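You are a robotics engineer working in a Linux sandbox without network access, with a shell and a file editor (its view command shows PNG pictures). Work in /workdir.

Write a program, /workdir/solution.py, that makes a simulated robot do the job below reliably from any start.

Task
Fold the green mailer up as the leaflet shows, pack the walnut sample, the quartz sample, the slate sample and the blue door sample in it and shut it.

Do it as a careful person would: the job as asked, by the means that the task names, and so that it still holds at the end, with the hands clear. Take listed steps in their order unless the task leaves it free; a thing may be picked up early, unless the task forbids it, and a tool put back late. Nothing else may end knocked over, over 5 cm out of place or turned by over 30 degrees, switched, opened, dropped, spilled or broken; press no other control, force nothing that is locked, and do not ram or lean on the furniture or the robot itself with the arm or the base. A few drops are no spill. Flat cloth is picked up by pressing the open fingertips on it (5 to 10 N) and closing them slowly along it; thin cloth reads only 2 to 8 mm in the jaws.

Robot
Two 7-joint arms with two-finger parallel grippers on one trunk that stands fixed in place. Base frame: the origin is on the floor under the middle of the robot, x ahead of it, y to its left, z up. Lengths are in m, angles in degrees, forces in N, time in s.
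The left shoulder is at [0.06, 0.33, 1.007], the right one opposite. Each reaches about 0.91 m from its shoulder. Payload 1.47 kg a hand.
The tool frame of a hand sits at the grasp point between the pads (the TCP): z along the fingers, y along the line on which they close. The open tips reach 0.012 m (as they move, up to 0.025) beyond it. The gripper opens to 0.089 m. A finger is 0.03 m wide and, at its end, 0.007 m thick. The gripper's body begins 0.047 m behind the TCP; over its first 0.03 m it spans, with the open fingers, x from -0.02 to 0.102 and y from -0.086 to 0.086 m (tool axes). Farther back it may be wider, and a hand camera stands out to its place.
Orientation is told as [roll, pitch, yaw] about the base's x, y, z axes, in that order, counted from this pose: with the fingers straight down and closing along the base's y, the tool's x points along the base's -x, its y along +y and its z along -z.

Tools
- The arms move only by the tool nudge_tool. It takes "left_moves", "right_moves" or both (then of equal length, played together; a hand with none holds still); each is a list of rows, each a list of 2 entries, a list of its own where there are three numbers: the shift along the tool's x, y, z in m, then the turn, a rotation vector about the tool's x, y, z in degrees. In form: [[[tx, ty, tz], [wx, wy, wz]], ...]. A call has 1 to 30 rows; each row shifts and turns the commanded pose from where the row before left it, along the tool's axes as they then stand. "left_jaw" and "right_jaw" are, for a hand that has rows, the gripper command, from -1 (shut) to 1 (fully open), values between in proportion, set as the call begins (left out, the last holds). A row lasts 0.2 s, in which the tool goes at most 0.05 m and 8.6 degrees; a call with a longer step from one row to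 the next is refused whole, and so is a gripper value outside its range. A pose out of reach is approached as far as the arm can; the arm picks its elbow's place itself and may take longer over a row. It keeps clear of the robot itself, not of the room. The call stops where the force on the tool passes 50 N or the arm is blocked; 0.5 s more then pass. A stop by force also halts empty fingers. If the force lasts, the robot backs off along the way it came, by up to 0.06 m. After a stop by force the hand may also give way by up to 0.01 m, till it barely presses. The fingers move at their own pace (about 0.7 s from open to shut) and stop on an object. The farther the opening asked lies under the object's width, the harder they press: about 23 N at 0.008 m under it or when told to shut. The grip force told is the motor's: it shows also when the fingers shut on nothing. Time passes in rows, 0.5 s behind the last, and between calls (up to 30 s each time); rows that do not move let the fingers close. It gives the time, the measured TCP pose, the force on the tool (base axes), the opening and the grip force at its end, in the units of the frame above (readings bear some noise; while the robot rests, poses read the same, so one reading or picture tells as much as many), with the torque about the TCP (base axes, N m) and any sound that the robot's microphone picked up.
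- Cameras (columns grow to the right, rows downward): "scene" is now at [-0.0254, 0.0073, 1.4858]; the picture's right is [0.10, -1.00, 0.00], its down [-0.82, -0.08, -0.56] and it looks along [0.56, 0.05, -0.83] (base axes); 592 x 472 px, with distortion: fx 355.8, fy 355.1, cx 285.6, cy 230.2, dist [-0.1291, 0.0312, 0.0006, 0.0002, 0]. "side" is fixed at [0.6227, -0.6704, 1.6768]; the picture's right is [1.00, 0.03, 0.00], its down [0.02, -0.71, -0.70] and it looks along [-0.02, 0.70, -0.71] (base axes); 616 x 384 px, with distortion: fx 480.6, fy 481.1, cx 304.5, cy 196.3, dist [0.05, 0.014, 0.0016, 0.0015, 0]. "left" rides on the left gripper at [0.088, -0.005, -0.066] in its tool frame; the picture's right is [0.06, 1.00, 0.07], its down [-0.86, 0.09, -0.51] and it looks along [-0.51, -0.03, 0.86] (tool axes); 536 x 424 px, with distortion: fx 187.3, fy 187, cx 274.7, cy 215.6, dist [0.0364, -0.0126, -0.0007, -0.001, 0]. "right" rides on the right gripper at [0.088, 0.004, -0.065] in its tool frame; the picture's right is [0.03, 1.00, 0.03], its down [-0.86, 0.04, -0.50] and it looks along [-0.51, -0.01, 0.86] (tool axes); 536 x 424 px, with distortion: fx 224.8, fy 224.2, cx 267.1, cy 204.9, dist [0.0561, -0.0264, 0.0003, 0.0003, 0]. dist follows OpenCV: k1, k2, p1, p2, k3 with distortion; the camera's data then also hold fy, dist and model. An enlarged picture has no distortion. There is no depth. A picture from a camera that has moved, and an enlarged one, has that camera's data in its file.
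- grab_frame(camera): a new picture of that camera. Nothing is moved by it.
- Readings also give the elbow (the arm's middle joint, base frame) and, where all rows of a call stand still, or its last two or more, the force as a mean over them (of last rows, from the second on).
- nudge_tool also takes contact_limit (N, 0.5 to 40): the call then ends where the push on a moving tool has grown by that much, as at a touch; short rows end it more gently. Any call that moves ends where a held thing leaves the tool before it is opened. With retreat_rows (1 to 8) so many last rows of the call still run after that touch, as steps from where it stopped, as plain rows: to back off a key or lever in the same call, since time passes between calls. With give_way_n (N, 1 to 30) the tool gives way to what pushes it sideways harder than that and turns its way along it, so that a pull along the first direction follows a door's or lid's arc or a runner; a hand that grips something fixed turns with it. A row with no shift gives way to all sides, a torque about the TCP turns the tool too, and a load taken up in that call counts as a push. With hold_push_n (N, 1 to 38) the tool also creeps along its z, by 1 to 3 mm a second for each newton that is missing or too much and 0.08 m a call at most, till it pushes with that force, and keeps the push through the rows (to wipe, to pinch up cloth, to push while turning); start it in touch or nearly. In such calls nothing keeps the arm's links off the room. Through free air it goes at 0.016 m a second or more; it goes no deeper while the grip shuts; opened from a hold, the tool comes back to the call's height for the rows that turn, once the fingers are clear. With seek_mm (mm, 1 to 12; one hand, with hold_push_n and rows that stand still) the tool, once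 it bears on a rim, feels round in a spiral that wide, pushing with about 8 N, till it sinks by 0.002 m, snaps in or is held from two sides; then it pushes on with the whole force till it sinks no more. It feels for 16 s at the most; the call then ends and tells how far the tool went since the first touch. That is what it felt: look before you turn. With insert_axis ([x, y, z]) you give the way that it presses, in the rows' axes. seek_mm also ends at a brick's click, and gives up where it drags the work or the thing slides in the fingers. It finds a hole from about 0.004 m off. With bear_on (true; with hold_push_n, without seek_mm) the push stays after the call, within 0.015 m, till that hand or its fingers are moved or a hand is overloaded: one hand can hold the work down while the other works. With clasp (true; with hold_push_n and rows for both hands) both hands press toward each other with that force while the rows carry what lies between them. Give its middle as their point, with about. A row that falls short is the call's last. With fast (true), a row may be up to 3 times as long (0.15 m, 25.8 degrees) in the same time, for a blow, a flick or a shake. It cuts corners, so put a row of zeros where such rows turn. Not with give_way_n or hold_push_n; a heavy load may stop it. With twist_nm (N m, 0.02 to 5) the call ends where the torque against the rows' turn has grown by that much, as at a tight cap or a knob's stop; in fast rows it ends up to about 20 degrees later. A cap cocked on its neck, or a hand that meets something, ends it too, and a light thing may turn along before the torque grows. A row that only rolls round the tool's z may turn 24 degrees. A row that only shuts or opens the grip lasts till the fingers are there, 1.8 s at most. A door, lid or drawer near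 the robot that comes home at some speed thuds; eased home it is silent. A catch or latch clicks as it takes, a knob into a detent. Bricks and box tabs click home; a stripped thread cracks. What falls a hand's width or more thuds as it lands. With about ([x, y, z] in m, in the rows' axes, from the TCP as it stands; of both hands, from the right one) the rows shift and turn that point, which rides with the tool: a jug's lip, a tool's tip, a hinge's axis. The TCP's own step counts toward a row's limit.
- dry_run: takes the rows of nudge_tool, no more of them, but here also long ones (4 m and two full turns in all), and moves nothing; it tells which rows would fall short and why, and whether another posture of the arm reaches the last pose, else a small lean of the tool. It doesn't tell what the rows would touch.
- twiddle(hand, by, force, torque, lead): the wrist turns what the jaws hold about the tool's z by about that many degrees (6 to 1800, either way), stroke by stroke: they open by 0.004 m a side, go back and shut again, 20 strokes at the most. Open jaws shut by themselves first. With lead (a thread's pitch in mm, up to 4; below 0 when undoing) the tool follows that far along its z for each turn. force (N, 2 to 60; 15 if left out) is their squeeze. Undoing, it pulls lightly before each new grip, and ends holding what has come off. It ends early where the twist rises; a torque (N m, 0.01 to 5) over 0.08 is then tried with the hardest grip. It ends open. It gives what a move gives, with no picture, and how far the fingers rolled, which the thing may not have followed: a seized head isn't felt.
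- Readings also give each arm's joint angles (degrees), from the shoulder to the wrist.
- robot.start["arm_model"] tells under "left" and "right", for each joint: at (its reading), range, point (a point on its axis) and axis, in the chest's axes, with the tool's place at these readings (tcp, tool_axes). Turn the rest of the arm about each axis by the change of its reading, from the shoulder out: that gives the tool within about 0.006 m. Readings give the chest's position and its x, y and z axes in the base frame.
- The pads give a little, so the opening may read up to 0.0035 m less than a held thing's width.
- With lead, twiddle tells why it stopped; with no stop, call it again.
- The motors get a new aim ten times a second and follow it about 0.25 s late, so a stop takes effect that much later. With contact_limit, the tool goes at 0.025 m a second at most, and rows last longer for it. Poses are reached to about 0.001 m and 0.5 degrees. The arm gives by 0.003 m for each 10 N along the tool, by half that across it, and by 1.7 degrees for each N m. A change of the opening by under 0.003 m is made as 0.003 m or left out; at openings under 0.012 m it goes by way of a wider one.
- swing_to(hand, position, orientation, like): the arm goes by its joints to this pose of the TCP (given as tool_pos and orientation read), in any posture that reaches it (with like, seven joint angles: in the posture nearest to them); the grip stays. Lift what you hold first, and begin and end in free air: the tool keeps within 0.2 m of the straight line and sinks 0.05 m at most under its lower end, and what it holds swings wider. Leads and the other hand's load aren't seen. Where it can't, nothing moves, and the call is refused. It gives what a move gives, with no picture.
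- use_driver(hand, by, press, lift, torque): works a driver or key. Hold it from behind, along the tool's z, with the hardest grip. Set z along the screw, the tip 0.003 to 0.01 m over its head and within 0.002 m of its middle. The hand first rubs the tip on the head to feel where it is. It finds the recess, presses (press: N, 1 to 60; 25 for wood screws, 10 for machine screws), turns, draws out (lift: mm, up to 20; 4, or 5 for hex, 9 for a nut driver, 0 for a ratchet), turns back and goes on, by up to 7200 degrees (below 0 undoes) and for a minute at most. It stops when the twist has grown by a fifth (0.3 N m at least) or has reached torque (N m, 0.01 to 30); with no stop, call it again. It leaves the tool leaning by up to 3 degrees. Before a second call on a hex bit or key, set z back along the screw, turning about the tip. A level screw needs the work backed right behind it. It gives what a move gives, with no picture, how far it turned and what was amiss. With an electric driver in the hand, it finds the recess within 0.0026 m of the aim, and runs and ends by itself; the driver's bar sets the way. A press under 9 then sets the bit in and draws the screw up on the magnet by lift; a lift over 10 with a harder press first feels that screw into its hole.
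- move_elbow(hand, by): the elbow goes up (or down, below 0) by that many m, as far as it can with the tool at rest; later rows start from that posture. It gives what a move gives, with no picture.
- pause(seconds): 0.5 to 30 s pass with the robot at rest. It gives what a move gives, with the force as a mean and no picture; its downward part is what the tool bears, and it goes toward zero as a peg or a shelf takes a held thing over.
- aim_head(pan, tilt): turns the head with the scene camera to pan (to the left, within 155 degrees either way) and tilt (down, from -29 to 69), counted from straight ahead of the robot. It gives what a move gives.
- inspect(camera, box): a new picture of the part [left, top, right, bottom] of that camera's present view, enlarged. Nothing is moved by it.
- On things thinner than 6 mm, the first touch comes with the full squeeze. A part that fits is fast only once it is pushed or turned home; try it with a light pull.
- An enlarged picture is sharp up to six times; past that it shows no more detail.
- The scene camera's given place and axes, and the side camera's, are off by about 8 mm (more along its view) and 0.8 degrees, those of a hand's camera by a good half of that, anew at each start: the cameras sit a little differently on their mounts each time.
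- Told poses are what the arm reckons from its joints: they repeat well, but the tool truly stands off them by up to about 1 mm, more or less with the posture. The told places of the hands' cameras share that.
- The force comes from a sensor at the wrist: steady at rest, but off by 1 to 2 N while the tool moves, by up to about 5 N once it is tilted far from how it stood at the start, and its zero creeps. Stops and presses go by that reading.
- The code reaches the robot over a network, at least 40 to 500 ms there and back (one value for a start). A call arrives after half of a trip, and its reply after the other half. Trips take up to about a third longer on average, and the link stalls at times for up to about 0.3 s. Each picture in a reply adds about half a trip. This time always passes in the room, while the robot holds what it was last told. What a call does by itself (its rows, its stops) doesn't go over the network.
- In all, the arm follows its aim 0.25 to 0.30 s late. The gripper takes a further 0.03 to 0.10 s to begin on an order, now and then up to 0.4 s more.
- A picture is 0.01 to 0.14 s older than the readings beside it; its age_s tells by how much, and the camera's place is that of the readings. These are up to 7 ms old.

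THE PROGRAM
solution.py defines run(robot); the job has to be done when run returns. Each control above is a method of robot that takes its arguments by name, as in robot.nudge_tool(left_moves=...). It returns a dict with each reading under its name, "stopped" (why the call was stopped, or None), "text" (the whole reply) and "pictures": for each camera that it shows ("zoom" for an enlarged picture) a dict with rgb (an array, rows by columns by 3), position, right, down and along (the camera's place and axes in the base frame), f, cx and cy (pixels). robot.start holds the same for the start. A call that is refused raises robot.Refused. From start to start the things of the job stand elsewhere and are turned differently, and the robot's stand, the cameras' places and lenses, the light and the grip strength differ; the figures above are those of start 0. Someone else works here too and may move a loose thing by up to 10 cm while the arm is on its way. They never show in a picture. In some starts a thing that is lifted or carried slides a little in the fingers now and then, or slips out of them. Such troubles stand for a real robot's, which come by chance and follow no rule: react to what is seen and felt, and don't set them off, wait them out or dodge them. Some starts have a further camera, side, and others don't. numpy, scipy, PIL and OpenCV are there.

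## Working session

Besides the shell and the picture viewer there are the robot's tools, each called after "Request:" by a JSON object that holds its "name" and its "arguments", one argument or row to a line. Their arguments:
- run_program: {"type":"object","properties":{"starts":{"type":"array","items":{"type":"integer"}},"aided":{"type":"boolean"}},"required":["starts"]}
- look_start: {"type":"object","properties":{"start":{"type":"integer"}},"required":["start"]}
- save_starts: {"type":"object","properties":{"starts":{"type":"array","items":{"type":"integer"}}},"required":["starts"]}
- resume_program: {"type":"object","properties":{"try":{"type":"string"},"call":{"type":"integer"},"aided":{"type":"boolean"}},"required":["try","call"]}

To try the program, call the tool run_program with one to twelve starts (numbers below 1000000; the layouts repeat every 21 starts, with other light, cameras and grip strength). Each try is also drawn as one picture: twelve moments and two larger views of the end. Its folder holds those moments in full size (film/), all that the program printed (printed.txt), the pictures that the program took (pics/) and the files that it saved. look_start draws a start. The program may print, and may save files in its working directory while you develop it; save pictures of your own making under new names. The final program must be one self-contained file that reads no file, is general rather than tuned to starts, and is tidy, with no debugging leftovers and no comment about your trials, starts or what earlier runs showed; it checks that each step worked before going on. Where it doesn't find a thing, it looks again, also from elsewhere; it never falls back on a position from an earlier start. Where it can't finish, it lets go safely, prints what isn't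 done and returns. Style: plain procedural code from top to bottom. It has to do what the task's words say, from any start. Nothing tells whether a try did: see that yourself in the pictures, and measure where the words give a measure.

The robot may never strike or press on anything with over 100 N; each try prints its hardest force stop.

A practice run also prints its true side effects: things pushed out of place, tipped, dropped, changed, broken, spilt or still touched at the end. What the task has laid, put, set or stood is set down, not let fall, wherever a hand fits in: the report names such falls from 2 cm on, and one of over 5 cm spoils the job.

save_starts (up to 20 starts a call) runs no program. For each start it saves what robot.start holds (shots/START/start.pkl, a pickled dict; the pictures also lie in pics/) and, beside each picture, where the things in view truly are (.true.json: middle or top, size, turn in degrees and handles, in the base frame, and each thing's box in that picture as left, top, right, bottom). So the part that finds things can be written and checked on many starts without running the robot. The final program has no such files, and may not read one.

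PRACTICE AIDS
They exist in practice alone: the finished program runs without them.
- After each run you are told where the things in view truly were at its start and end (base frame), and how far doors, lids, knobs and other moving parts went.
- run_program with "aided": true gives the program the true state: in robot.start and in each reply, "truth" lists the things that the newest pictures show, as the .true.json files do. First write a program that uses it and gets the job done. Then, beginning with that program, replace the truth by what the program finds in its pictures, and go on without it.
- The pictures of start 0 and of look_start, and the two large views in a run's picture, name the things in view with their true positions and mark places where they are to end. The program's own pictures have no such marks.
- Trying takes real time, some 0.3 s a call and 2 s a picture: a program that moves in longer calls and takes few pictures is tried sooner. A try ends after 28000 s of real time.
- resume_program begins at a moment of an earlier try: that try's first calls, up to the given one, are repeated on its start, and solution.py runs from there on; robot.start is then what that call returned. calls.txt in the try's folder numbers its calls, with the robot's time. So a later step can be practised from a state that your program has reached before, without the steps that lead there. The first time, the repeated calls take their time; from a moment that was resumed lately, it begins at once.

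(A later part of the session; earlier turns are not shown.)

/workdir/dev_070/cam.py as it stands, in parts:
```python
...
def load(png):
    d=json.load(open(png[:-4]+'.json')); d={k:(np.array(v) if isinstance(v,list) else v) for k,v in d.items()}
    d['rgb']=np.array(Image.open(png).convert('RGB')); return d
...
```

Request:
{"name": "run_program", "arguments": {
  "starts": [510,511,512,513,514,515,516,517,518,519,520]
}}

```text
start 510: the program ran to its end; ended at 1253 s after 501 calls; force stops 0; side effects: none; picture: runs/083_start510/film.png
truly, at the start (base frame, m): green mailer middle [0.619, 0.135, 0.747], turned 63.0 degrees; walnut sample middle [0.56, -0.145, 0.753], turned -46.0 degrees; green mailer inside top [0.616, 0.137, 0.748], turned 63.0 degrees; quartz sample middle [0.676, 0.413, 0.753], turned -103.0 degrees; slate sample middle [0.717, -0.145, 0.753], turned 170.0 degrees; blue door sample middle [0.531, 0.485, 0.753], turned 95.0 degrees; green mailer left inner wall middle [0.532, -0.036, 0.747], turned to -0.0 degrees (shut 90.0, open 0.0); green mailer left back ear middle [0.495, 0.066, 0.747], turned to 0.0 degrees (shut 90.0, open 0.0); green mailer left lid wing middle [0.428, 0.111, 0.747], turned to 0.0 degrees (shut 90.0, open 0.0); green mailer left wall top middle [0.547, -0.008, 0.747], turned to -0.0 degrees (shut 90.0, open 0.0); green mailer left outer wall middle [0.561, 0.021, 0.747], turned to -0.0 degrees (shut 90.0, open 0.0); green mailer left front ear middle [0.636, -0.006, 0.747], turned to -0.0 degrees (shut 90.0, open 0.0); green mailer lid middle [0.477, 0.207, 0.747], turned to -0.0 degrees (shut 90.0, open 0.0); green mailer back wall middle [0.547, 0.171, 0.747], turned to -0.0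 degrees (shut 90.0, open 0.0); green mailer tuck flap middle [0.41, 0.241, 0.747], turned to -0.0 degrees (shut 90.0, open 0.0)
truly, at the end (base frame, m): green mailer middle [0.576, 0.028, 0.747], turned -89.0 degrees; walnut sample middle [0.604, -0.007, 0.756], turned 91.0 degrees; green mailer inside top [0.58, 0.028, 0.748], turned -89.0 degrees; quartz sample middle [0.601, 0.064, 0.756], turned 90.0 degrees; slate sample middle [0.556, -0.007, 0.756], turned -89.0 degrees; blue door sample middle [0.554, 0.065, 0.756], turned -89.0 degrees
truly, parts that move: green mailer left inner wall turns from 90 (shut) to 0 (open) degrees: -0 at the start, -0.1 to 108.6 on the way, 85.2 at the end; green mailer left back ear turns from 90 (shut) to 0 (open) degrees: 0 at the start, -23.9 to 142.6 on the way, 89.5 at the end; green mailer left lid wing turns from 90 (shut) to 0 (open) degrees: 0 at the start, 0 to 151.9 on the way, 88.9 at the end; green mailer left wall top turns from 90 (shut) to 0 (open) degrees: -0 at the start, -0.1 to 99.7 on the way, 94 at the end; green mailer left outer wall turns from 90 (shut) to 0 (open) degrees: -0 at the start, -0 to 90.5 on the way, 89.5 at the end; green mailer left front ear turns from 90 (shut) to 0 (open) degrees: -0 at the start, -27.9 to 144.9 on the way, 89.4 at the end; green mailer lid turns from 90 (shut) to 0 (open) degrees: -0 at the start, -6.8 to 91.5 on the way, 91.5 at the end; green mailer back wall turns from 90 (shut) to 0 (open) degrees: -0 at the start, -0 to 146.7 on the way, 91.1 at the end
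The mailer is folded, packed and shut.

start 511: the program ran to its end; ended at 1056 s after 462 calls; force stops 0; side effects: none; picture: runs/083_start511/film.png
truly, at the start (base frame, m): green mailer middle [0.547, -0.014, 0.739], turned -110.0 degrees; walnut sample middle [0.731, 0.196, 0.746], turned -104.0 degrees; green mailer inside top [0.551, -0.015, 0.741], turned -110.0 degrees; quartz sample middle [0.574, -0.445, 0.746], turned 146.0 degrees; slate sample middle [0.601, 0.264, 0.746], turned 131.0 degrees; blue door sample middle [0.703, -0.287, 0.746], turned 167.0 degrees; green mailer right inner wall middle [0.482, -0.193, 0.739], turned to 0.0 degrees (shut 90.0, open 0.0); green mailer right wall top middle [0.492, -0.164, 0.739], turned to -0.0 degrees (shut 90.0, open 0.0); green mailer right outer wall middle [0.503, -0.133, 0.739], turned to -0.0 degrees (shut 90.0, open 0.0); green mailer right back ear middle [0.581, -0.151, 0.739], turned to 0.0 degrees (shut 90.0, open 0.0); green mailer right front ear middle [0.433, -0.097, 0.739], turned to -0.0 degrees (shut 90.0, open 0.0); green mailer right lid wing middle [0.66, -0.17, 0.739], turned to 0.0 degrees (shut 90.0, open 0.0); green mailer back wall middle [0.623, -0.041, 0.739], turned to -0.0 degrees (shut 90.0, open 0.0); green mailer front wall middle [0.472, 0.014, 0.739], turned to 0.0 degrees (shut 90.0, open 0.0); green mailer lid middle [0.697, -0.068, 0.739], turned to -0.0 degrees (shut 90.0, open 0.0); green mailer tuck flap middle [0.768, -0.094, 0.739], turned to -0.0 degrees (shut 90.0, open 0.0)
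truly, at the end (base frame, m): green mailer middle [0.576, -0.018, 0.739], turned -91.0 degrees; walnut sample middle [0.554, -0.054, 0.749], turned 89.0 degrees; green mailer inside top [0.58, -0.018, 0.741], turned -91.0 degrees; quartz sample middle [0.555, 0.017, 0.749], turned -91.0 degrees; slate sample middle [0.602, -0.054, 0.749], turned -90.0 degrees; blue door sample middle [0.603, 0.017, 0.749], turned -91.0 degrees
truly, parts that move: green mailer right inner wall turns from 90 (shut) to 0 (open) degrees: 0 at the start, 0 to 109.4 on the way, 85.4 at the end; green mailer right wall top turns from 90 (shut) to 0 (open) degrees: -0 at the start, -0 to 94 on the way, 93.9 at the end; green mailer right outer wall turns from 90 (shut) to 0 (open) degrees: -0 at the start, -0 to 91.2 on the way, 89.5 at the end; green mailer right back ear turns from 90 (shut) to 0 (open) degrees: 0 at the start, -19.6 to 141.6 on the way, 89.4 at the end; green mailer right front ear turns from 90 (shut) to 0 (open) degrees: -0 at the start, -26.5 to 145.9 on the way, 89.4 at the end; green mailer right lid wing turns from 90 (shut) to 0 (open) degrees: 0 at the start, 0 to 150.3 on the way, 88.9 at the end; green mailer back wall turns from 90 (shut) to 0 (open) degrees: -0 at the start, -0.2 to 145 on the way, 90.9 at the end; green mailer front wall turns from 90 (shut) to 0 (open) degrees: 0 at the start, -2.6 to 146 on the way, 89.6 at the end
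The mailer is folded, packed and shut.

start 512: the program ran to its end; ended at 1079 s after 510 calls; force stops 0; side effects: none; picture: runs/083_start512/film.png
truly, at the start (base frame, m): green mailer middle [0.58, -0.156, 0.739], turned 89.0 degrees; walnut sample middle [0.553, -0.402, 0.746], turned 164.0 degrees; green mailer inside top [0.576, -0.156, 0.741], turned 89.0 degrees; quartz sample middle [0.779, 0.012, 0.746], turned 54.0 degrees; slate sample middle [0.623, 0.154, 0.746], turned -24.0 degrees; blue door sample middle [0.428, -0.337, 0.746], turned 89.0 degrees; green mailer right back ear middle [0.502, -0.038, 0.739], turned to 0.0 degrees (shut 90.0, open 0.0); green mailer right lid wing middle [0.421, -0.046, 0.739], turned to 0.0 degrees (shut 90.0, open 0.0); green mailer right inner wall middle [0.582, 0.035, 0.739], turned to 0.0 degrees (shut 90.0, open 0.0); green mailer right wall top middle [0.582, 0.003, 0.739], turned to -0.0 degrees (shut 90.0, open 0.0); green mailer right outer wall middle [0.581, -0.029, 0.739], turned to -0.0 degrees (shut 90.0, open 0.0); green mailer left lid wing middle [0.418, -0.262, 0.739], turned to 0.0 degrees (shut 90.0, open 0.0); green mailer lid middle [0.42, -0.154, 0.739], turned to -0.0 degrees (shut 90.0, open 0.0); green mailer tuck flap middle [0.345, -0.153, 0.739], turned to -0.0 degrees (shut 90.0, open 0.0); green mailer left back ear middle [0.499, -0.273, 0.739], turned to 0.0 degrees (shut 90.0, open 0.0); green mailer right front ear middle [0.66, -0.04, 0.739], turned to -0.0 degrees (shut 90.0, open 0.0)
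truly, at the end (base frame, m): green mailer middle [0.563, -0.026, 0.739], turned -90.0 degrees; walnut sample middle [0.541, -0.062, 0.749], turned -91.0 degrees; green mailer inside top [0.567, -0.026, 0.741], turned -90.0 degrees; quartz sample middle [0.542, 0.009, 0.749], turned -91.0 degrees; slate sample middle [0.588, -0.063, 0.749], turned -90.0 degrees; blue door sample middle [0.587, 0.009, 0.749], turned -91.0 degrees
truly, parts that move: green mailer right back ear turns from 90 (shut) to 0 (open) degrees: 0 at the start, -22.6 to 142.5 on the way, 89.5 at the end; green mailer right lid wing turns from 90 (shut) to 0 (open) degrees: 0 at the start, 0 to 151.9 on the way, 89.4 at the end; green mailer right inner wall turns from 90 (shut) to 0 (open) degrees: 0 at the start, 0 to 108.9 on the way, 85.4 at the end; green mailer right wall top turns from 90 (shut) to 0 (open) degrees: -0 at the start, -0 to 94 on the way, 93.9 at the end; green mailer right outer wall turns from 90 (shut) to 0 (open) degrees: -0 at the start, -0 to 91.1 on the way, 89.5 at the end; green mailer left lid wing turns from 90 (shut) to 0 (open) degrees: 0 at the start, 0 to 154 on the way, 90.9 at the end; green mailer lid turns from 90 (shut) to 0 (open) degrees: -0 at the start, -6.4 to 91.5 on the way, 91.5 at the end; green mailer tuck flap turns from 90 (shut) to 0 (open) degrees: -0 at the start, -1.4 to 117.8 on the way, 88.1 at the end
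The mailer is folded, packed and shut.

start 513: the program ran to its end; ended at 1069 s after 456 calls; force stops 0; side effects: none; picture: runs/083_start513/film.png
truly, at the start (base frame, m): green mailer middle [0.632, 0.17, 0.734], turned 158.0 degrees; walnut sample middle [0.523, 0.528, 0.74], turned 81.0 degrees; green mailer inside top [0.63, 0.166, 0.735], turned 158.0 degrees; quartz sample middle [0.747, 0.432, 0.74], turned 106.0 degrees; slate sample middle [0.639, -0.106, 0.74], turned -96.0 degrees; blue door sample middle [0.511, -0.184, 0.74], turned 121.0 degrees; green mailer right front ear middle [0.553, 0.287, 0.734], turned to -0.0 degrees (shut 90.0, open 0.0); green mailer right inner wall middle [0.455, 0.241, 0.734], turned to -0.0 degrees (shut 90.0, open 0.0); green mailer right wall top middle [0.484, 0.23, 0.734], turned to -0.0 degrees (shut 90.0, open 0.0); green mailer right outer wall middle [0.514, 0.218, 0.734], turned to -0.0 degrees (shut 90.0, open 0.0); green mailer tuck flap middle [0.544, -0.048, 0.734], turned to -0.0 degrees (shut 90.0, open 0.0); green mailer right lid wing middle [0.472, 0.062, 0.734], turned to 0.0 degrees (shut 90.0, open 0.0); green mailer lid middle [0.572, 0.022, 0.734], turned to -0.0 degrees (shut 90.0, open 0.0); green mailer front wall middle [0.662, 0.244, 0.734], turned to 0.0 degrees (shut 90.0, open 0.0); green mailer right back ear middle [0.494, 0.141, 0.734], turned to 0.0 degrees (shut 90.0, open 0.0); green mailer left lid wing middle [0.672, -0.019, 0.734], turned to 0.0 degrees (shut 90.0, open 0.0)
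truly, at the end (base frame, m): green mailer middle [0.533, 0.041, 0.734], turned -91.0 degrees; walnut sample middle [0.512, 0.077, 0.743], turned -91.0 degrees; green mailer inside top [0.537, 0.041, 0.735], turned -91.0 degrees; quartz sample middle [0.512, 0.004, 0.743], turned -91.0 degrees; slate sample middle [0.56, 0.075, 0.743], turned -91.0 degrees; blue door sample middle [0.555, 0.003, 0.743], turned -91.0 degrees
truly, parts that move: green mailer right front ear turns from 90 (shut) to 0 (open) degrees: -0 at the start, -27.6 to 147.2 on the way, 89.4 at the end; green mailer right inner wall turns from 90 (shut) to 0 (open) degrees: -0 at the start, -0 to 108.9 on the way, 85.4 at the end; green mailer right wall top turns from 90 (shut) to 0 (open) degrees: -0 at the start, -0 to 94 on the way, 93.8 at the end; green mailer right outer wall turns from 90 (shut) to 0 (open) degrees: -0 at the start, -0 to 91.2 on the way, 89.5 at the end; green mailer tuck flap turns from 90 (shut) to 0 (open) degrees: -0 at the start, -2.1 to 116.9 on the way, 88 at the end; green mailer right lid wing turns from 90 (shut) to 0 (open) degrees: 0 at the start, 0 to 150.9 on the way, 89 at the end; green mailer lid turns from 90 (shut) to 0 (open) degrees: -0 at the start, -6.7 to 91.5 on the way, 91.5 at the end; green mailer front wall turns from 90 (shut) to 0 (open) degrees: 0 at the start, -2.7 to 146.3 on the way, 89.6 at the end
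The mailer is folded, packed and shut.

start 514: the program ran to its end; ended at 1012 s after 461 calls; force stops 0; side effects: none; picture: runs/083_start514/film.png
truly, at the start (base frame, m): green mailer middle [0.571, -0.088, 0.751], turned -73.0 degrees; walnut sample middle [0.437, -0.343, 0.757], turned -51.0 degrees; green mailer inside top [0.575, -0.087, 0.752], turned -73.0 degrees; quartz sample middle [0.613, 0.23, 0.757], turned 135.0 degrees; slate sample middle [0.603, -0.383, 0.757], turned 25.0 degrees; blue door sample middle [0.432, 0.218, 0.757], turned -130.0 degrees; green mailer left inner wall middle [0.515, 0.095, 0.751], turned to -0.0 degrees (shut 90.0, open 0.0); green mailer left wall top middle [0.524, 0.065, 0.751], turned to -0.0 degrees (shut 90.0, open 0.0); green mailer left outer wall middle [0.533, 0.034, 0.751], turned to -0.0 degrees (shut 90.0, open 0.0); green mailer left front ear middle [0.461, 0.001, 0.751], turned to -0.0 degrees (shut 90.0, open 0.0); green mailer left back ear middle [0.612, 0.047, 0.751], turned to 0.0 degrees (shut 90.0, open 0.0); green mailer right front ear middle [0.529, -0.224, 0.751], turned to -0.0 degrees (shut 90.0, open 0.0); green mailer front wall middle [0.494, -0.112, 0.751], turned to 0.0 degrees (shut 90.0, open 0.0); green mailer right outer wall middle [0.608, -0.21, 0.751], turned to -0.0 degrees (shut 90.0, open 0.0); green mailer left lid wing middle [0.692, 0.062, 0.751], turned to 0.0 degrees (shut 90.0, open 0.0); green mailer right wall top middle [0.617, -0.241, 0.751], turned to -0.0 degrees (shut 90.0, open 0.0)
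truly, at the end (base frame, m): green mailer middle [0.537, -0.021, 0.751], turned -92.0 degrees; walnut sample middle [0.517, 0.015, 0.76], turned 88.0 degrees; green mailer inside top [0.541, -0.021, 0.752], turned -92.0 degrees; quartz sample middle [0.567, 0.012, 0.76], turned -92.0 degrees; slate sample middle [0.515, -0.057, 0.76], turned 87.0 degrees; blue door sample middle [0.564, -0.059, 0.76], turned -92.0 degrees
truly, parts that move: green mailer left inner wall turns from 90 (shut) to 0 (open) degrees: -0 at the start, -0 to 109.3 on the way, 85.3 at the end; green mailer left wall top turns from 90 (shut) to 0 (open) degrees: -0 at the start, -0 to 98.8 on the way, 94 at the end; green mailer left outer wall turns from 90 (shut) to 0 (open) degrees: -0 at the start, -0 to 90.5 on the way, 89.5 at the end; green mailer left front ear turns from 90 (shut) to 0 (open) degrees: -0 at the start, -30.9 to 145.5 on the way, 89.4 at the end; green mailer left back ear turns from 90 (shut) to 0 (open) degrees: 0 at the start, -17.5 to 143 on the way, 89.5 at the end; green mailer right front ear turns from 90 (shut) to 0 (open) degrees: -0 at the start, -30.9 to 146.1 on the way, 89.4 at the end; green mailer front wall turns from 90 (shut) to 0 (open) degrees: 0 at the start, -2.5 to 147.7 on the way, 89.4 at the end; green mailer right outer wall turns from 90 (shut) to 0 (open) degrees: -0 at the start, -0 to 90.5 on the way, 89.5 at the end
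The mailer is folded, packed and shut.

start 515: the program ran to its end; ended at 1031 s after 445 calls; force stops 0; side effects: none; picture: runs/083_start515/film.png
truly, at the start (base frame, m): green mailer middle [0.514, 0.102, 0.745], turned -87.0 degrees; walnut sample middle [0.736, -0.105, 0.751], turned -29.0 degrees; green mailer inside top [0.518, 0.102, 0.746], turned -87.0 degrees; quartz sample middle [0.418, 0.344, 0.751], turned -162.0 degrees; slate sample middle [0.575, 0.34, 0.751], turned 99.0 degrees; blue door sample middle [0.489, -0.212, 0.751], turned 164.0 degrees; green mailer left inner wall middle [0.505, 0.293, 0.745], turned to -0.0 degrees (shut 90.0, open 0.0); green mailer left wall top middle [0.507, 0.261, 0.745], turned to -0.0 degrees (shut 90.0, open 0.0); green mailer left front ear middle [0.43, 0.215, 0.745], turned to -0.0 degrees (shut 90.0, open 0.0); green mailer left outer wall middle [0.508, 0.229, 0.745], turned to -0.0 degrees (shut 90.0, open 0.0); green mailer right front ear middle [0.441, -0.019, 0.745], turned to -0.0 degrees (shut 90.0, open 0.0); green mailer right inner wall middle [0.524, -0.089, 0.745], turned to -0.0 degrees (shut 90.0, open 0.0); green mailer right wall top middle [0.522, -0.058, 0.745], turned to -0.0 degrees (shut 90.0, open 0.0); green mailer right outer wall middle [0.521, -0.026, 0.745], turned to -0.0 degrees (shut 90.0, open 0.0); green mailer left back ear middle [0.588, 0.223, 0.745], turned to 0.0 degrees (shut 90.0, open 0.0); green mailer front wall middle [0.434, 0.098, 0.745], turned to 0.0 degrees (shut 90.0, open 0.0)
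truly, at the end (base frame, m): green mailer middle [0.515, 0.008, 0.745], turned -88.0 degrees; walnut sample middle [0.541, -0.027, 0.754], turned -88.0 degrees; green mailer inside top [0.519, 0.008, 0.746], turned -88.0 degrees; quartz sample middle [0.493, 0.041, 0.754], turned 92.0 degrees; slate sample middle [0.497, -0.031, 0.754], turned -88.0 degrees
truly, parts that move: green mailer left inner wall turns from 90 (shut) to 0 (open) degrees: -0 at the start, -0 to 109.2 on the way, 85.3 at the end; green mailer left wall top turns from 90 (shut) to 0 (open) degrees: -0 at the start, -0 to 99.8 on the way, 94 at the end; green mailer left front ear turns from 90 (shut) to 0 (open) degrees: -0 at the start, -30.1 to 146.1 on the way, 89.4 at the end; green mailer left outer wall turns from 90 (shut) to 0 (open) degrees: -0 at the start, -0.1 to 90.5 on the way, 89.5 at the end; green mailer right front ear turns from 90 (shut) to 0 (open) degrees: -0 at the start, -30.1 to 146.3 on the way, 89.4 at the end; green mailer right inner wall turns from 90 (shut) to 0 (open) degrees: -0 at the start, -0 to 108.8 on the way, 85.4 at the end; green mailer right wall top turns from 90 (shut) to 0 (open) degrees: -0 at the start, -0 to 95.9 on the way, 93.9 at the end; green mailer right outer wall turns from 90 (shut) to 0 (open) degrees: -0 at the start, -0 to 91.2 on the way, 89.5 at the end
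The mailer is folded, packed and shut.

start 516: the program ran to its end; ended at 972 s after 445 calls; force stops 0; side effects: none; picture: runs/083_start516/film.png
truly, at the start (base frame, m): green mailer middle [0.603, 0.04, 0.735], turned -129.0 degrees; walnut sample middle [0.579, 0.403, 0.741], turned 38.0 degrees; green mailer inside top [0.606, 0.037, 0.736], turned -129.0 degrees; quartz sample middle [0.786, 0.252, 0.741], turned -148.0 degrees; slate sample middle [0.651, -0.249, 0.741], turned -125.0 degrees; blue door sample middle [0.594, -0.349, 0.741], turned -121.0 degrees; green mailer right inner wall middle [0.484, -0.109, 0.735], turned to 0.0 degrees (shut 90.0, open 0.0); green mailer right wall top middle [0.503, -0.085, 0.735], turned to -0.0 degrees (shut 90.0, open 0.0); green mailer right back ear middle [0.592, -0.101, 0.735], turned to 0.0 degrees (shut 90.0, open 0.0); green mailer right outer wall middle [0.524, -0.06, 0.735], turned to -0.0 degrees (shut 90.0, open 0.0); green mailer right lid wing middle [0.66, -0.144, 0.735], turned to 0.0 degrees (shut 90.0, open 0.0); green mailer right front ear middle [0.468, -0.002, 0.735], turned to -0.0 degrees (shut 90.0, open 0.0); green mailer back wall middle [0.666, -0.011, 0.735], turned to -0.0 degrees (shut 90.0, open 0.0); green mailer lid middle [0.728, -0.06, 0.735], turned to -0.0 degrees (shut 90.0, open 0.0); green mailer front wall middle [0.541, 0.09, 0.735], turned to 0.0 degrees (shut 90.0, open 0.0); green mailer tuck flap middle [0.786, -0.107, 0.735], turned to -0.0 degrees (shut 90.0, open 0.0)
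truly, at the end (base frame, m): green mailer middle [0.589, 0.004, 0.735], turned -91.0 degrees; walnut sample middle [0.618, 0.039, 0.744], turned -91.0 degrees; green mailer inside top [0.593, 0.004, 0.736], turned -91.0 degrees; quartz sample middle [0.616, -0.032, 0.744], turned -91.0 degrees; slate sample middle [0.572, 0.04, 0.744], turned -91.0 degrees; blue door sample middle [0.569, -0.03, 0.744], turned -91.0 degrees
truly, parts that move: green mailer right inner wall turns from 90 (shut) to 0 (open) degrees: 0 at the start, -0.1 to 109 on the way, 85.4 at the end; green mailer right wall top turns from 90 (shut) to 0 (open) degrees: -0 at the start, -0 to 97.2 on the way, 93.9 at the end; green mailer right back ear turns from 90 (shut) to 0 (open) degrees: 0 at the start, -20.6 to 144.9 on the way, 89.5 at the end; green mailer right outer wall turns from 90 (shut) to 0 (open) degrees: -0 at the start, -0 to 90.5 on the way, 89.5 at the end; green mailer right lid wing turns from 90 (shut) to 0 (open) degrees: 0 at the start, 0 to 148.4 on the way, 88.9 at the end; green mailer right front ear turns from 90 (shut) to 0 (open) degrees: -0 at the start, -27.9 to 145.5 on the way, 89.4 at the end; green mailer back wall turns from 90 (shut) to 0 (open) degrees: -0 at the start, -0 to 145.4 on the way, 90.9 at the end; green mailer lid turns from 90 (shut) to 0 (open) degrees: -0 at the start, -6.5 to 91.5 on the way, 91.5 at the end
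The mailer is folded, packed and shut.

start 517: the program ran to its end; ended at 1157 s after 478 calls; force stops 0; side effects: none; picture: runs/083_start517/film.png
truly, at the start (base frame, m): green mailer middle [0.575, 0.228, 0.75], turned 98.0 degrees; walnut sample middle [0.755, -0.049, 0.756], turned 48.0 degrees; green mailer inside top [0.571, 0.228, 0.751], turned 98.0 degrees; quartz sample middle [0.578, 0.502, 0.756], turned 12.0 degrees; slate sample middle [0.45, 0.521, 0.756], turned -23.0 degrees; blue door sample middle [0.827, 0.033, 0.756], turned 110.0 degrees; green mailer right inner wall middle [0.547, 0.418, 0.75], turned to -0.0 degrees (shut 90.0, open 0.0); green mailer right wall top middle [0.552, 0.386, 0.75], turned to -0.0 degrees (shut 90.0, open 0.0); green mailer right outer wall middle [0.557, 0.354, 0.75], turned to -0.0 degrees (shut 90.0, open 0.0); green mailer right back ear middle [0.48, 0.333, 0.75], turned to 0.0 degrees (shut 90.0, open 0.0); green mailer left back ear middle [0.513, 0.101, 0.75], turned to 0.0 degrees (shut 90.0, open 0.0); green mailer left inner wall middle [0.602, 0.039, 0.75], turned to -0.0 degrees (shut 90.0, open 0.0); green mailer left wall top middle [0.597, 0.07, 0.75], turned to -0.0 degrees (shut 90.0, open 0.0); green mailer left lid wing middle [0.432, 0.099, 0.75], turned to 0.0 degrees (shut 90.0, open 0.0); green mailer right lid wing middle [0.401, 0.313, 0.75], turned to 0.0 degrees (shut 90.0, open 0.0); green mailer right front ear middle [0.636, 0.356, 0.75], turned to -0.0 degrees (shut 90.0, open 0.0)
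truly, at the end (base frame, m): green mailer middle [0.579, 0.02, 0.75], turned -92.0 degrees; walnut sample middle [0.603, -0.017, 0.759], turned 89.0 degrees; green mailer inside top [0.583, 0.02, 0.751], turned -92.0 degrees; quartz sample middle [0.557, -0.015, 0.759], turned -92.0 degrees; slate sample middle [0.558, 0.055, 0.759], turned 87.0 degrees; blue door sample middle [0.605, 0.053, 0.759], turned 89.0 degrees
truly, parts that move: green mailer right inner wall turns from 90 (shut) to 0 (open) degrees: -0 at the start, -0 to 108.7 on the way, 85.4 at the end; green mailer right wall top turns from 90 (shut) to 0 (open) degrees: -0 at the start, -0 to 99.6 on the way, 93.9 at the end; green mailer right outer wall turns from 90 (shut) to 0 (open) degrees: -0 at the start, -0 to 90.5 on the way, 89.5 at the end; green mailer right back ear turns from 90 (shut) to 0 (open) degrees: 0 at the start, -26.4 to 140.6 on the way, 89.5 at the end; green mailer left back ear turns from 90 (shut) to 0 (open) degrees: 0 at the start, -26.4 to 144.7 on the way, 89.5 at the end; green mailer left inner wall turns from 90 (shut) to 0 (open) degrees: -0 at the start, -0 to 109.1 on the way, 85.3 at the end; green mailer left wall top turns from 90 (shut) to 0 (open) degrees: -0 at the start, -0 to 99.8 on the way, 94 at the end; green mailer left lid wing turns from 90 (shut) to 0 (open) degrees: 0 at the start, 0 to 154.5 on the way, 91.1 at the end
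The mailer is folded, packed and shut.

start 518: the program ran to its end; ended at 1184 s after 534 calls; force stops 0; side effects: none; picture: runs/083_start518/film.png
truly, at the start (base frame, m): green mailer middle [0.557, 0.035, 0.735], turned 103.0 degrees; walnut sample middle [0.501, 0.373, 0.742], turned -151.0 degrees; green mailer inside top [0.553, 0.034, 0.737], turned 103.0 degrees; quartz sample middle [0.739, -0.103, 0.742], turned -17.0 degrees; slate sample middle [0.601, -0.218, 0.742], turned 23.0 degrees; blue door sample middle [0.611, 0.482, 0.742], turned 59.0 degrees; green mailer right inner wall middle [0.514, 0.222, 0.735], turned to -0.0 degrees (shut 90.0, open 0.0); green mailer right wall top middle [0.521, 0.191, 0.735], turned to -0.0 degrees (shut 90.0, open 0.0); green mailer right outer wall middle [0.528, 0.159, 0.735], turned to -0.0 degrees (shut 90.0, open 0.0); green mailer right back ear middle [0.453, 0.132, 0.735], turned to 0.0 degrees (shut 90.0, open 0.0); green mailer left lid wing middle [0.425, -0.106, 0.735], turned to 0.0 degrees (shut 90.0, open 0.0); green mailer left back ear middle [0.506, -0.097, 0.735], turned to 0.0 degrees (shut 90.0, open 0.0); green mailer right front ear middle [0.607, 0.167, 0.735], turned to -0.0 degrees (shut 90.0, open 0.0); green mailer lid middle [0.401, 0.0, 0.735], turned to -0.0 degrees (shut 90.0, open 0.0); green mailer right lid wing middle [0.377, 0.105, 0.735], turned to 0.0 degrees (shut 90.0, open 0.0); green mailer back wall middle [0.478, 0.017, 0.735], turned to -0.0 degrees (shut 90.0, open 0.0)
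truly, at the end (base frame, m): green mailer middle [0.537, 0.029, 0.735], turned -93.0 degrees; walnut sample middle [0.516, -0.007, 0.745], turned 87.0 degrees; green mailer inside top [0.541, 0.028, 0.737], turned -93.0 degrees; quartz sample middle [0.562, -0.01, 0.745], turned -93.0 degrees; slate sample middle [0.566, 0.063, 0.745], turned 86.0 degrees; blue door sample middle [0.519, 0.064, 0.745], turned -94.0 degrees
truly, parts that move: green mailer right inner wall turns from 90 (shut) to 0 (open) degrees: -0 at the start, -0 to 109.2 on the way, 85.4 at the end; green mailer right wall top turns from 90 (shut) to 0 (open) degrees: -0 at the start, -0 to 94.5 on the way, 93.9 at the end; green mailer right outer wall turns from 90 (shut) to 0 (open) degrees: -0 at the start, -0 to 91.2 on the way, 89.5 at the end; green mailer right back ear turns from 90 (shut) to 0 (open) degrees: 0 at the start, -22.4 to 142.7 on the way, 89.4 at the end; green mailer left lid wing turns from 90 (shut) to 0 (open) degrees: 0 at the start, 0 to 158.2 on the way, 93.5 at the end; green mailer left back ear turns from 90 (shut) to 0 (open) degrees: 0 at the start, -22.4 to 143.4 on the way, 89.4 at the end; green mailer right front ear turns from 90 (shut) to 0 (open) degrees: -0 at the start, -27.9 to 145.6 on the way, 89.4 at the end; green mailer lid turns from 90 (shut) to 0 (open) degrees: -0 at the start, -6.6 to 91.5 on the way, 91.5 at the end
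The mailer is folded, packed and shut.

start 519: the program ran to its end; ended at 949 s after 444 calls; force stops 0; side effects: none; picture: runs/083_start519/film.png
truly, at the start (base frame, m): green mailer middle [0.539, 0.171, 0.746], turned -92.0 degrees; walnut sample middle [0.72, -0.092, 0.753], turned -120.0 degrees; green mailer inside top [0.543, 0.171, 0.748], turned -92.0 degrees; quartz sample middle [0.576, 0.484, 0.753], turned -173.0 degrees; slate sample middle [0.369, 0.389, 0.753], turned -170.0 degrees; blue door sample middle [0.811, -0.029, 0.753], turned -64.0 degrees; green mailer left inner wall middle [0.546, 0.362, 0.746], turned to -0.0 degrees (shut 90.0, open 0.0); green mailer left wall top middle [0.545, 0.331, 0.746], turned to -0.0 degrees (shut 90.0, open 0.0); green mailer left front ear middle [0.464, 0.291, 0.746], turned to -0.0 degrees (shut 90.0, open 0.0); green mailer left outer wall middle [0.544, 0.298, 0.746], turned to -0.0 degrees (shut 90.0, open 0.0); green mailer right inner wall middle [0.532, -0.02, 0.746], turned to -0.0 degrees (shut 90.0, open 0.0); green mailer right wall top middle [0.533, 0.011, 0.746], turned to -0.0 degrees (shut 90.0, open 0.0); green mailer right front ear middle [0.456, 0.057, 0.746], turned to -0.0 degrees (shut 90.0, open 0.0); green mailer right outer wall middle [0.534, 0.043, 0.746], turned to -0.0 degrees (shut 90.0, open 0.0); green mailer left back ear middle [0.622, 0.285, 0.746], turned to 0.0 degrees (shut 90.0, open 0.0); green mailer right back ear middle [0.614, 0.051, 0.746], turned to 0.0 degrees (shut 90.0, open 0.0)
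truly, at the end (base frame, m): green mailer middle [0.535, 0.041, 0.746], turned -89.0 degrees; walnut sample middle [0.56, 0.003, 0.756], turned -88.0 degrees; green mailer inside top [0.539, 0.041, 0.748], turned -89.0 degrees; quartz sample middle [0.514, 0.078, 0.756], turned 92.0 degrees; slate sample middle [0.516, 0.005, 0.756], turned 92.0 degrees; blue door sample middle [0.558, 0.078, 0.756], turned 92.0 degrees
truly, parts that move: green mailer left inner wall turns from 90 (shut) to 0 (open) degrees: -0 at the start, -0 to 108.9 on the way, 85.3 at the end; green mailer left wall top turns from 90 (shut) to 0 (open) degrees: -0 at the start, -0 to 99.9 on the way, 94 at the end; green mailer left front ear turns from 90 (shut) to 0 (open) degrees: -0 at the start, -30.7 to 145.1 on the way, 89.4 at the end; green mailer left outer wall turns from 90 (shut) to 0 (open) degrees: -0 at the start, -0 to 90.5 on the way, 89.5 at the end; green mailer right inner wall turns from 90 (shut) to 0 (open) degrees: -0 at the start, -0 to 109.4 on the way, 85.4 at the end; green mailer right wall top turns from 90 (shut) to 0 (open) degrees: -0 at the start, -0 to 94 on the way, 93.9 at the end; green mailer right front ear turns from 90 (shut) to 0 (open) degrees: -0 at the start, -30.7 to 148.9 on the way, 89.4 at the end; green mailer right outer wall turns from 90 (shut) to 0 (open) degrees: -0 at the start, -0 to 90.5 on the way, 89.5 at the end
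The mailer is folded, packed and shut.

start 520: the program ran to its end; ended at 1102 s after 434 calls; force stops 0; side effects: none; picture: runs/083_start520/film.png
truly, at the start (base frame, m): green mailer middle [0.553, -0.045, 0.736], turned -48.0 degrees; walnut sample middle [0.505, -0.335, 0.742], turned 152.0 degrees; green mailer inside top [0.556, -0.043, 0.737], turned -48.0 degrees; quartz sample middle [0.369, -0.394, 0.742], turned -100.0 degrees; slate sample middle [0.537, 0.306, 0.742], turned 90.0 degrees; blue door sample middle [0.789, 0.205, 0.742], turned 70.0 degrees; green mailer right front ear middle [0.573, -0.185, 0.736], turned to -0.0 degrees (shut 90.0, open 0.0); green mailer left inner wall middle [0.425, 0.097, 0.736], turned to -0.0 degrees (shut 90.0, open 0.0); green mailer left wall top middle [0.446, 0.073, 0.736], turned to -0.0 degrees (shut 90.0, open 0.0); green mailer left back ear middle [0.533, 0.095, 0.736], turned to 0.0 degrees (shut 90.0, open 0.0); green mailer left outer wall middle [0.468, 0.049, 0.736], turned to -0.0 degrees (shut 90.0, open 0.0); green mailer front wall middle [0.494, -0.099, 0.736], turned to 0.0 degrees (shut 90.0, open 0.0); green mailer right wall top middle [0.66, -0.164, 0.736], turned to -0.0 degrees (shut 90.0, open 0.0); green mailer right outer wall middle [0.639, -0.14, 0.736], turned to -0.0 degrees (shut 90.0, open 0.0); green mailer right inner wall middle [0.681, -0.187, 0.736], turned to -0.0 degrees (shut 90.0, open 0.0); green mailer left lid wing middle [0.599, 0.142, 0.736], turned to 0.0 degrees (shut 90.0, open 0.0)
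truly, at the end (base frame, m): green mailer middle [0.525, -0.016, 0.736], turned -91.0 degrees; walnut sample middle [0.553, 0.019, 0.745], turned -91.0 degrees; green mailer inside top [0.529, -0.017, 0.737], turned -91.0 degrees; quartz sample middle [0.506, 0.019, 0.745], turned 90.0 degrees; slate sample middle [0.551, -0.053, 0.745], turned -91.0 degrees; blue door sample middle [0.505, -0.053, 0.745], turned -91.0 degrees
truly, parts that move: green mailer right front ear turns from 90 (shut) to 0 (open) degrees: -0 at the start, -27.9 to 145.8 on the way, 89.4 at the end; green mailer left inner wall turns from 90 (shut) to 0 (open) degrees: -0 at the start, -0 to 108.7 on the way, 85.3 at the end; green mailer left wall top turns from 90 (shut) to 0 (open) degrees: -0 at the start, -0 to 99.7 on the way, 94 at the end; green mailer left back ear turns from 90 (shut) to 0 (open) degrees: 0 at the start, -20.6 to 143.5 on the way, 89.5 at the end; green mailer left outer wall turns from 90 (shut) to 0 (open) degrees: -0 at the start, -0 to 90.5 on the way, 89.5 at the end; green mailer front wall turns from 90 (shut) to 0 (open) degrees: 0 at the start, -2.6 to 147 on the way, 89.3 at the end; green mailer right wall top turns from 90 (shut) to 0 (open) degrees: -0 at the start, -0 to 97.5 on the way, 94 at the end; green mailer right outer wall turns from 90 (shut) to 0 (open) degrees: -0 at the start, -0 to 90.5 on the way, 89.5 at the end
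The mailer is folded, packed and shut.
```

```bash
cd /workdir; cp solution.py final_083.py; python3 - <<'E'
import glob,json,cv2,numpy as np
ins,end=[],[]
for d in sorted(glob.glob('runs/083_start*')):
    zs=sorted(glob.glob(d+'/pics/*_zoom.json'))
    last=None
    for z in zs:
        j=json.load(open(z))
        p=j.get('position') or j.get('pos')
        if 1.04<p[2]<1.12 and abs(p[1])<0.16 and 0.45<p[0]<0.6: last=z
    for L,f in((ins,last),(end,zs[-1])):
        im=cv2.resize(cv2.imread(f[:-5]+'.png'),(320,252)); cv2.putText(im,d[-3:],(4,20),0,0.7,(0,255,255),2); L.append(im)
ins.append(0*ins[0]); end.append(0*end[0])
cv2.imwrite('/tmp/m.png',np.vstack([np.hstack(ins[:6]),np.hstack(end[:6]),np.hstack(ins[6:]),np.hstack(end[6:])]))
E
```

```text
(no output)
```

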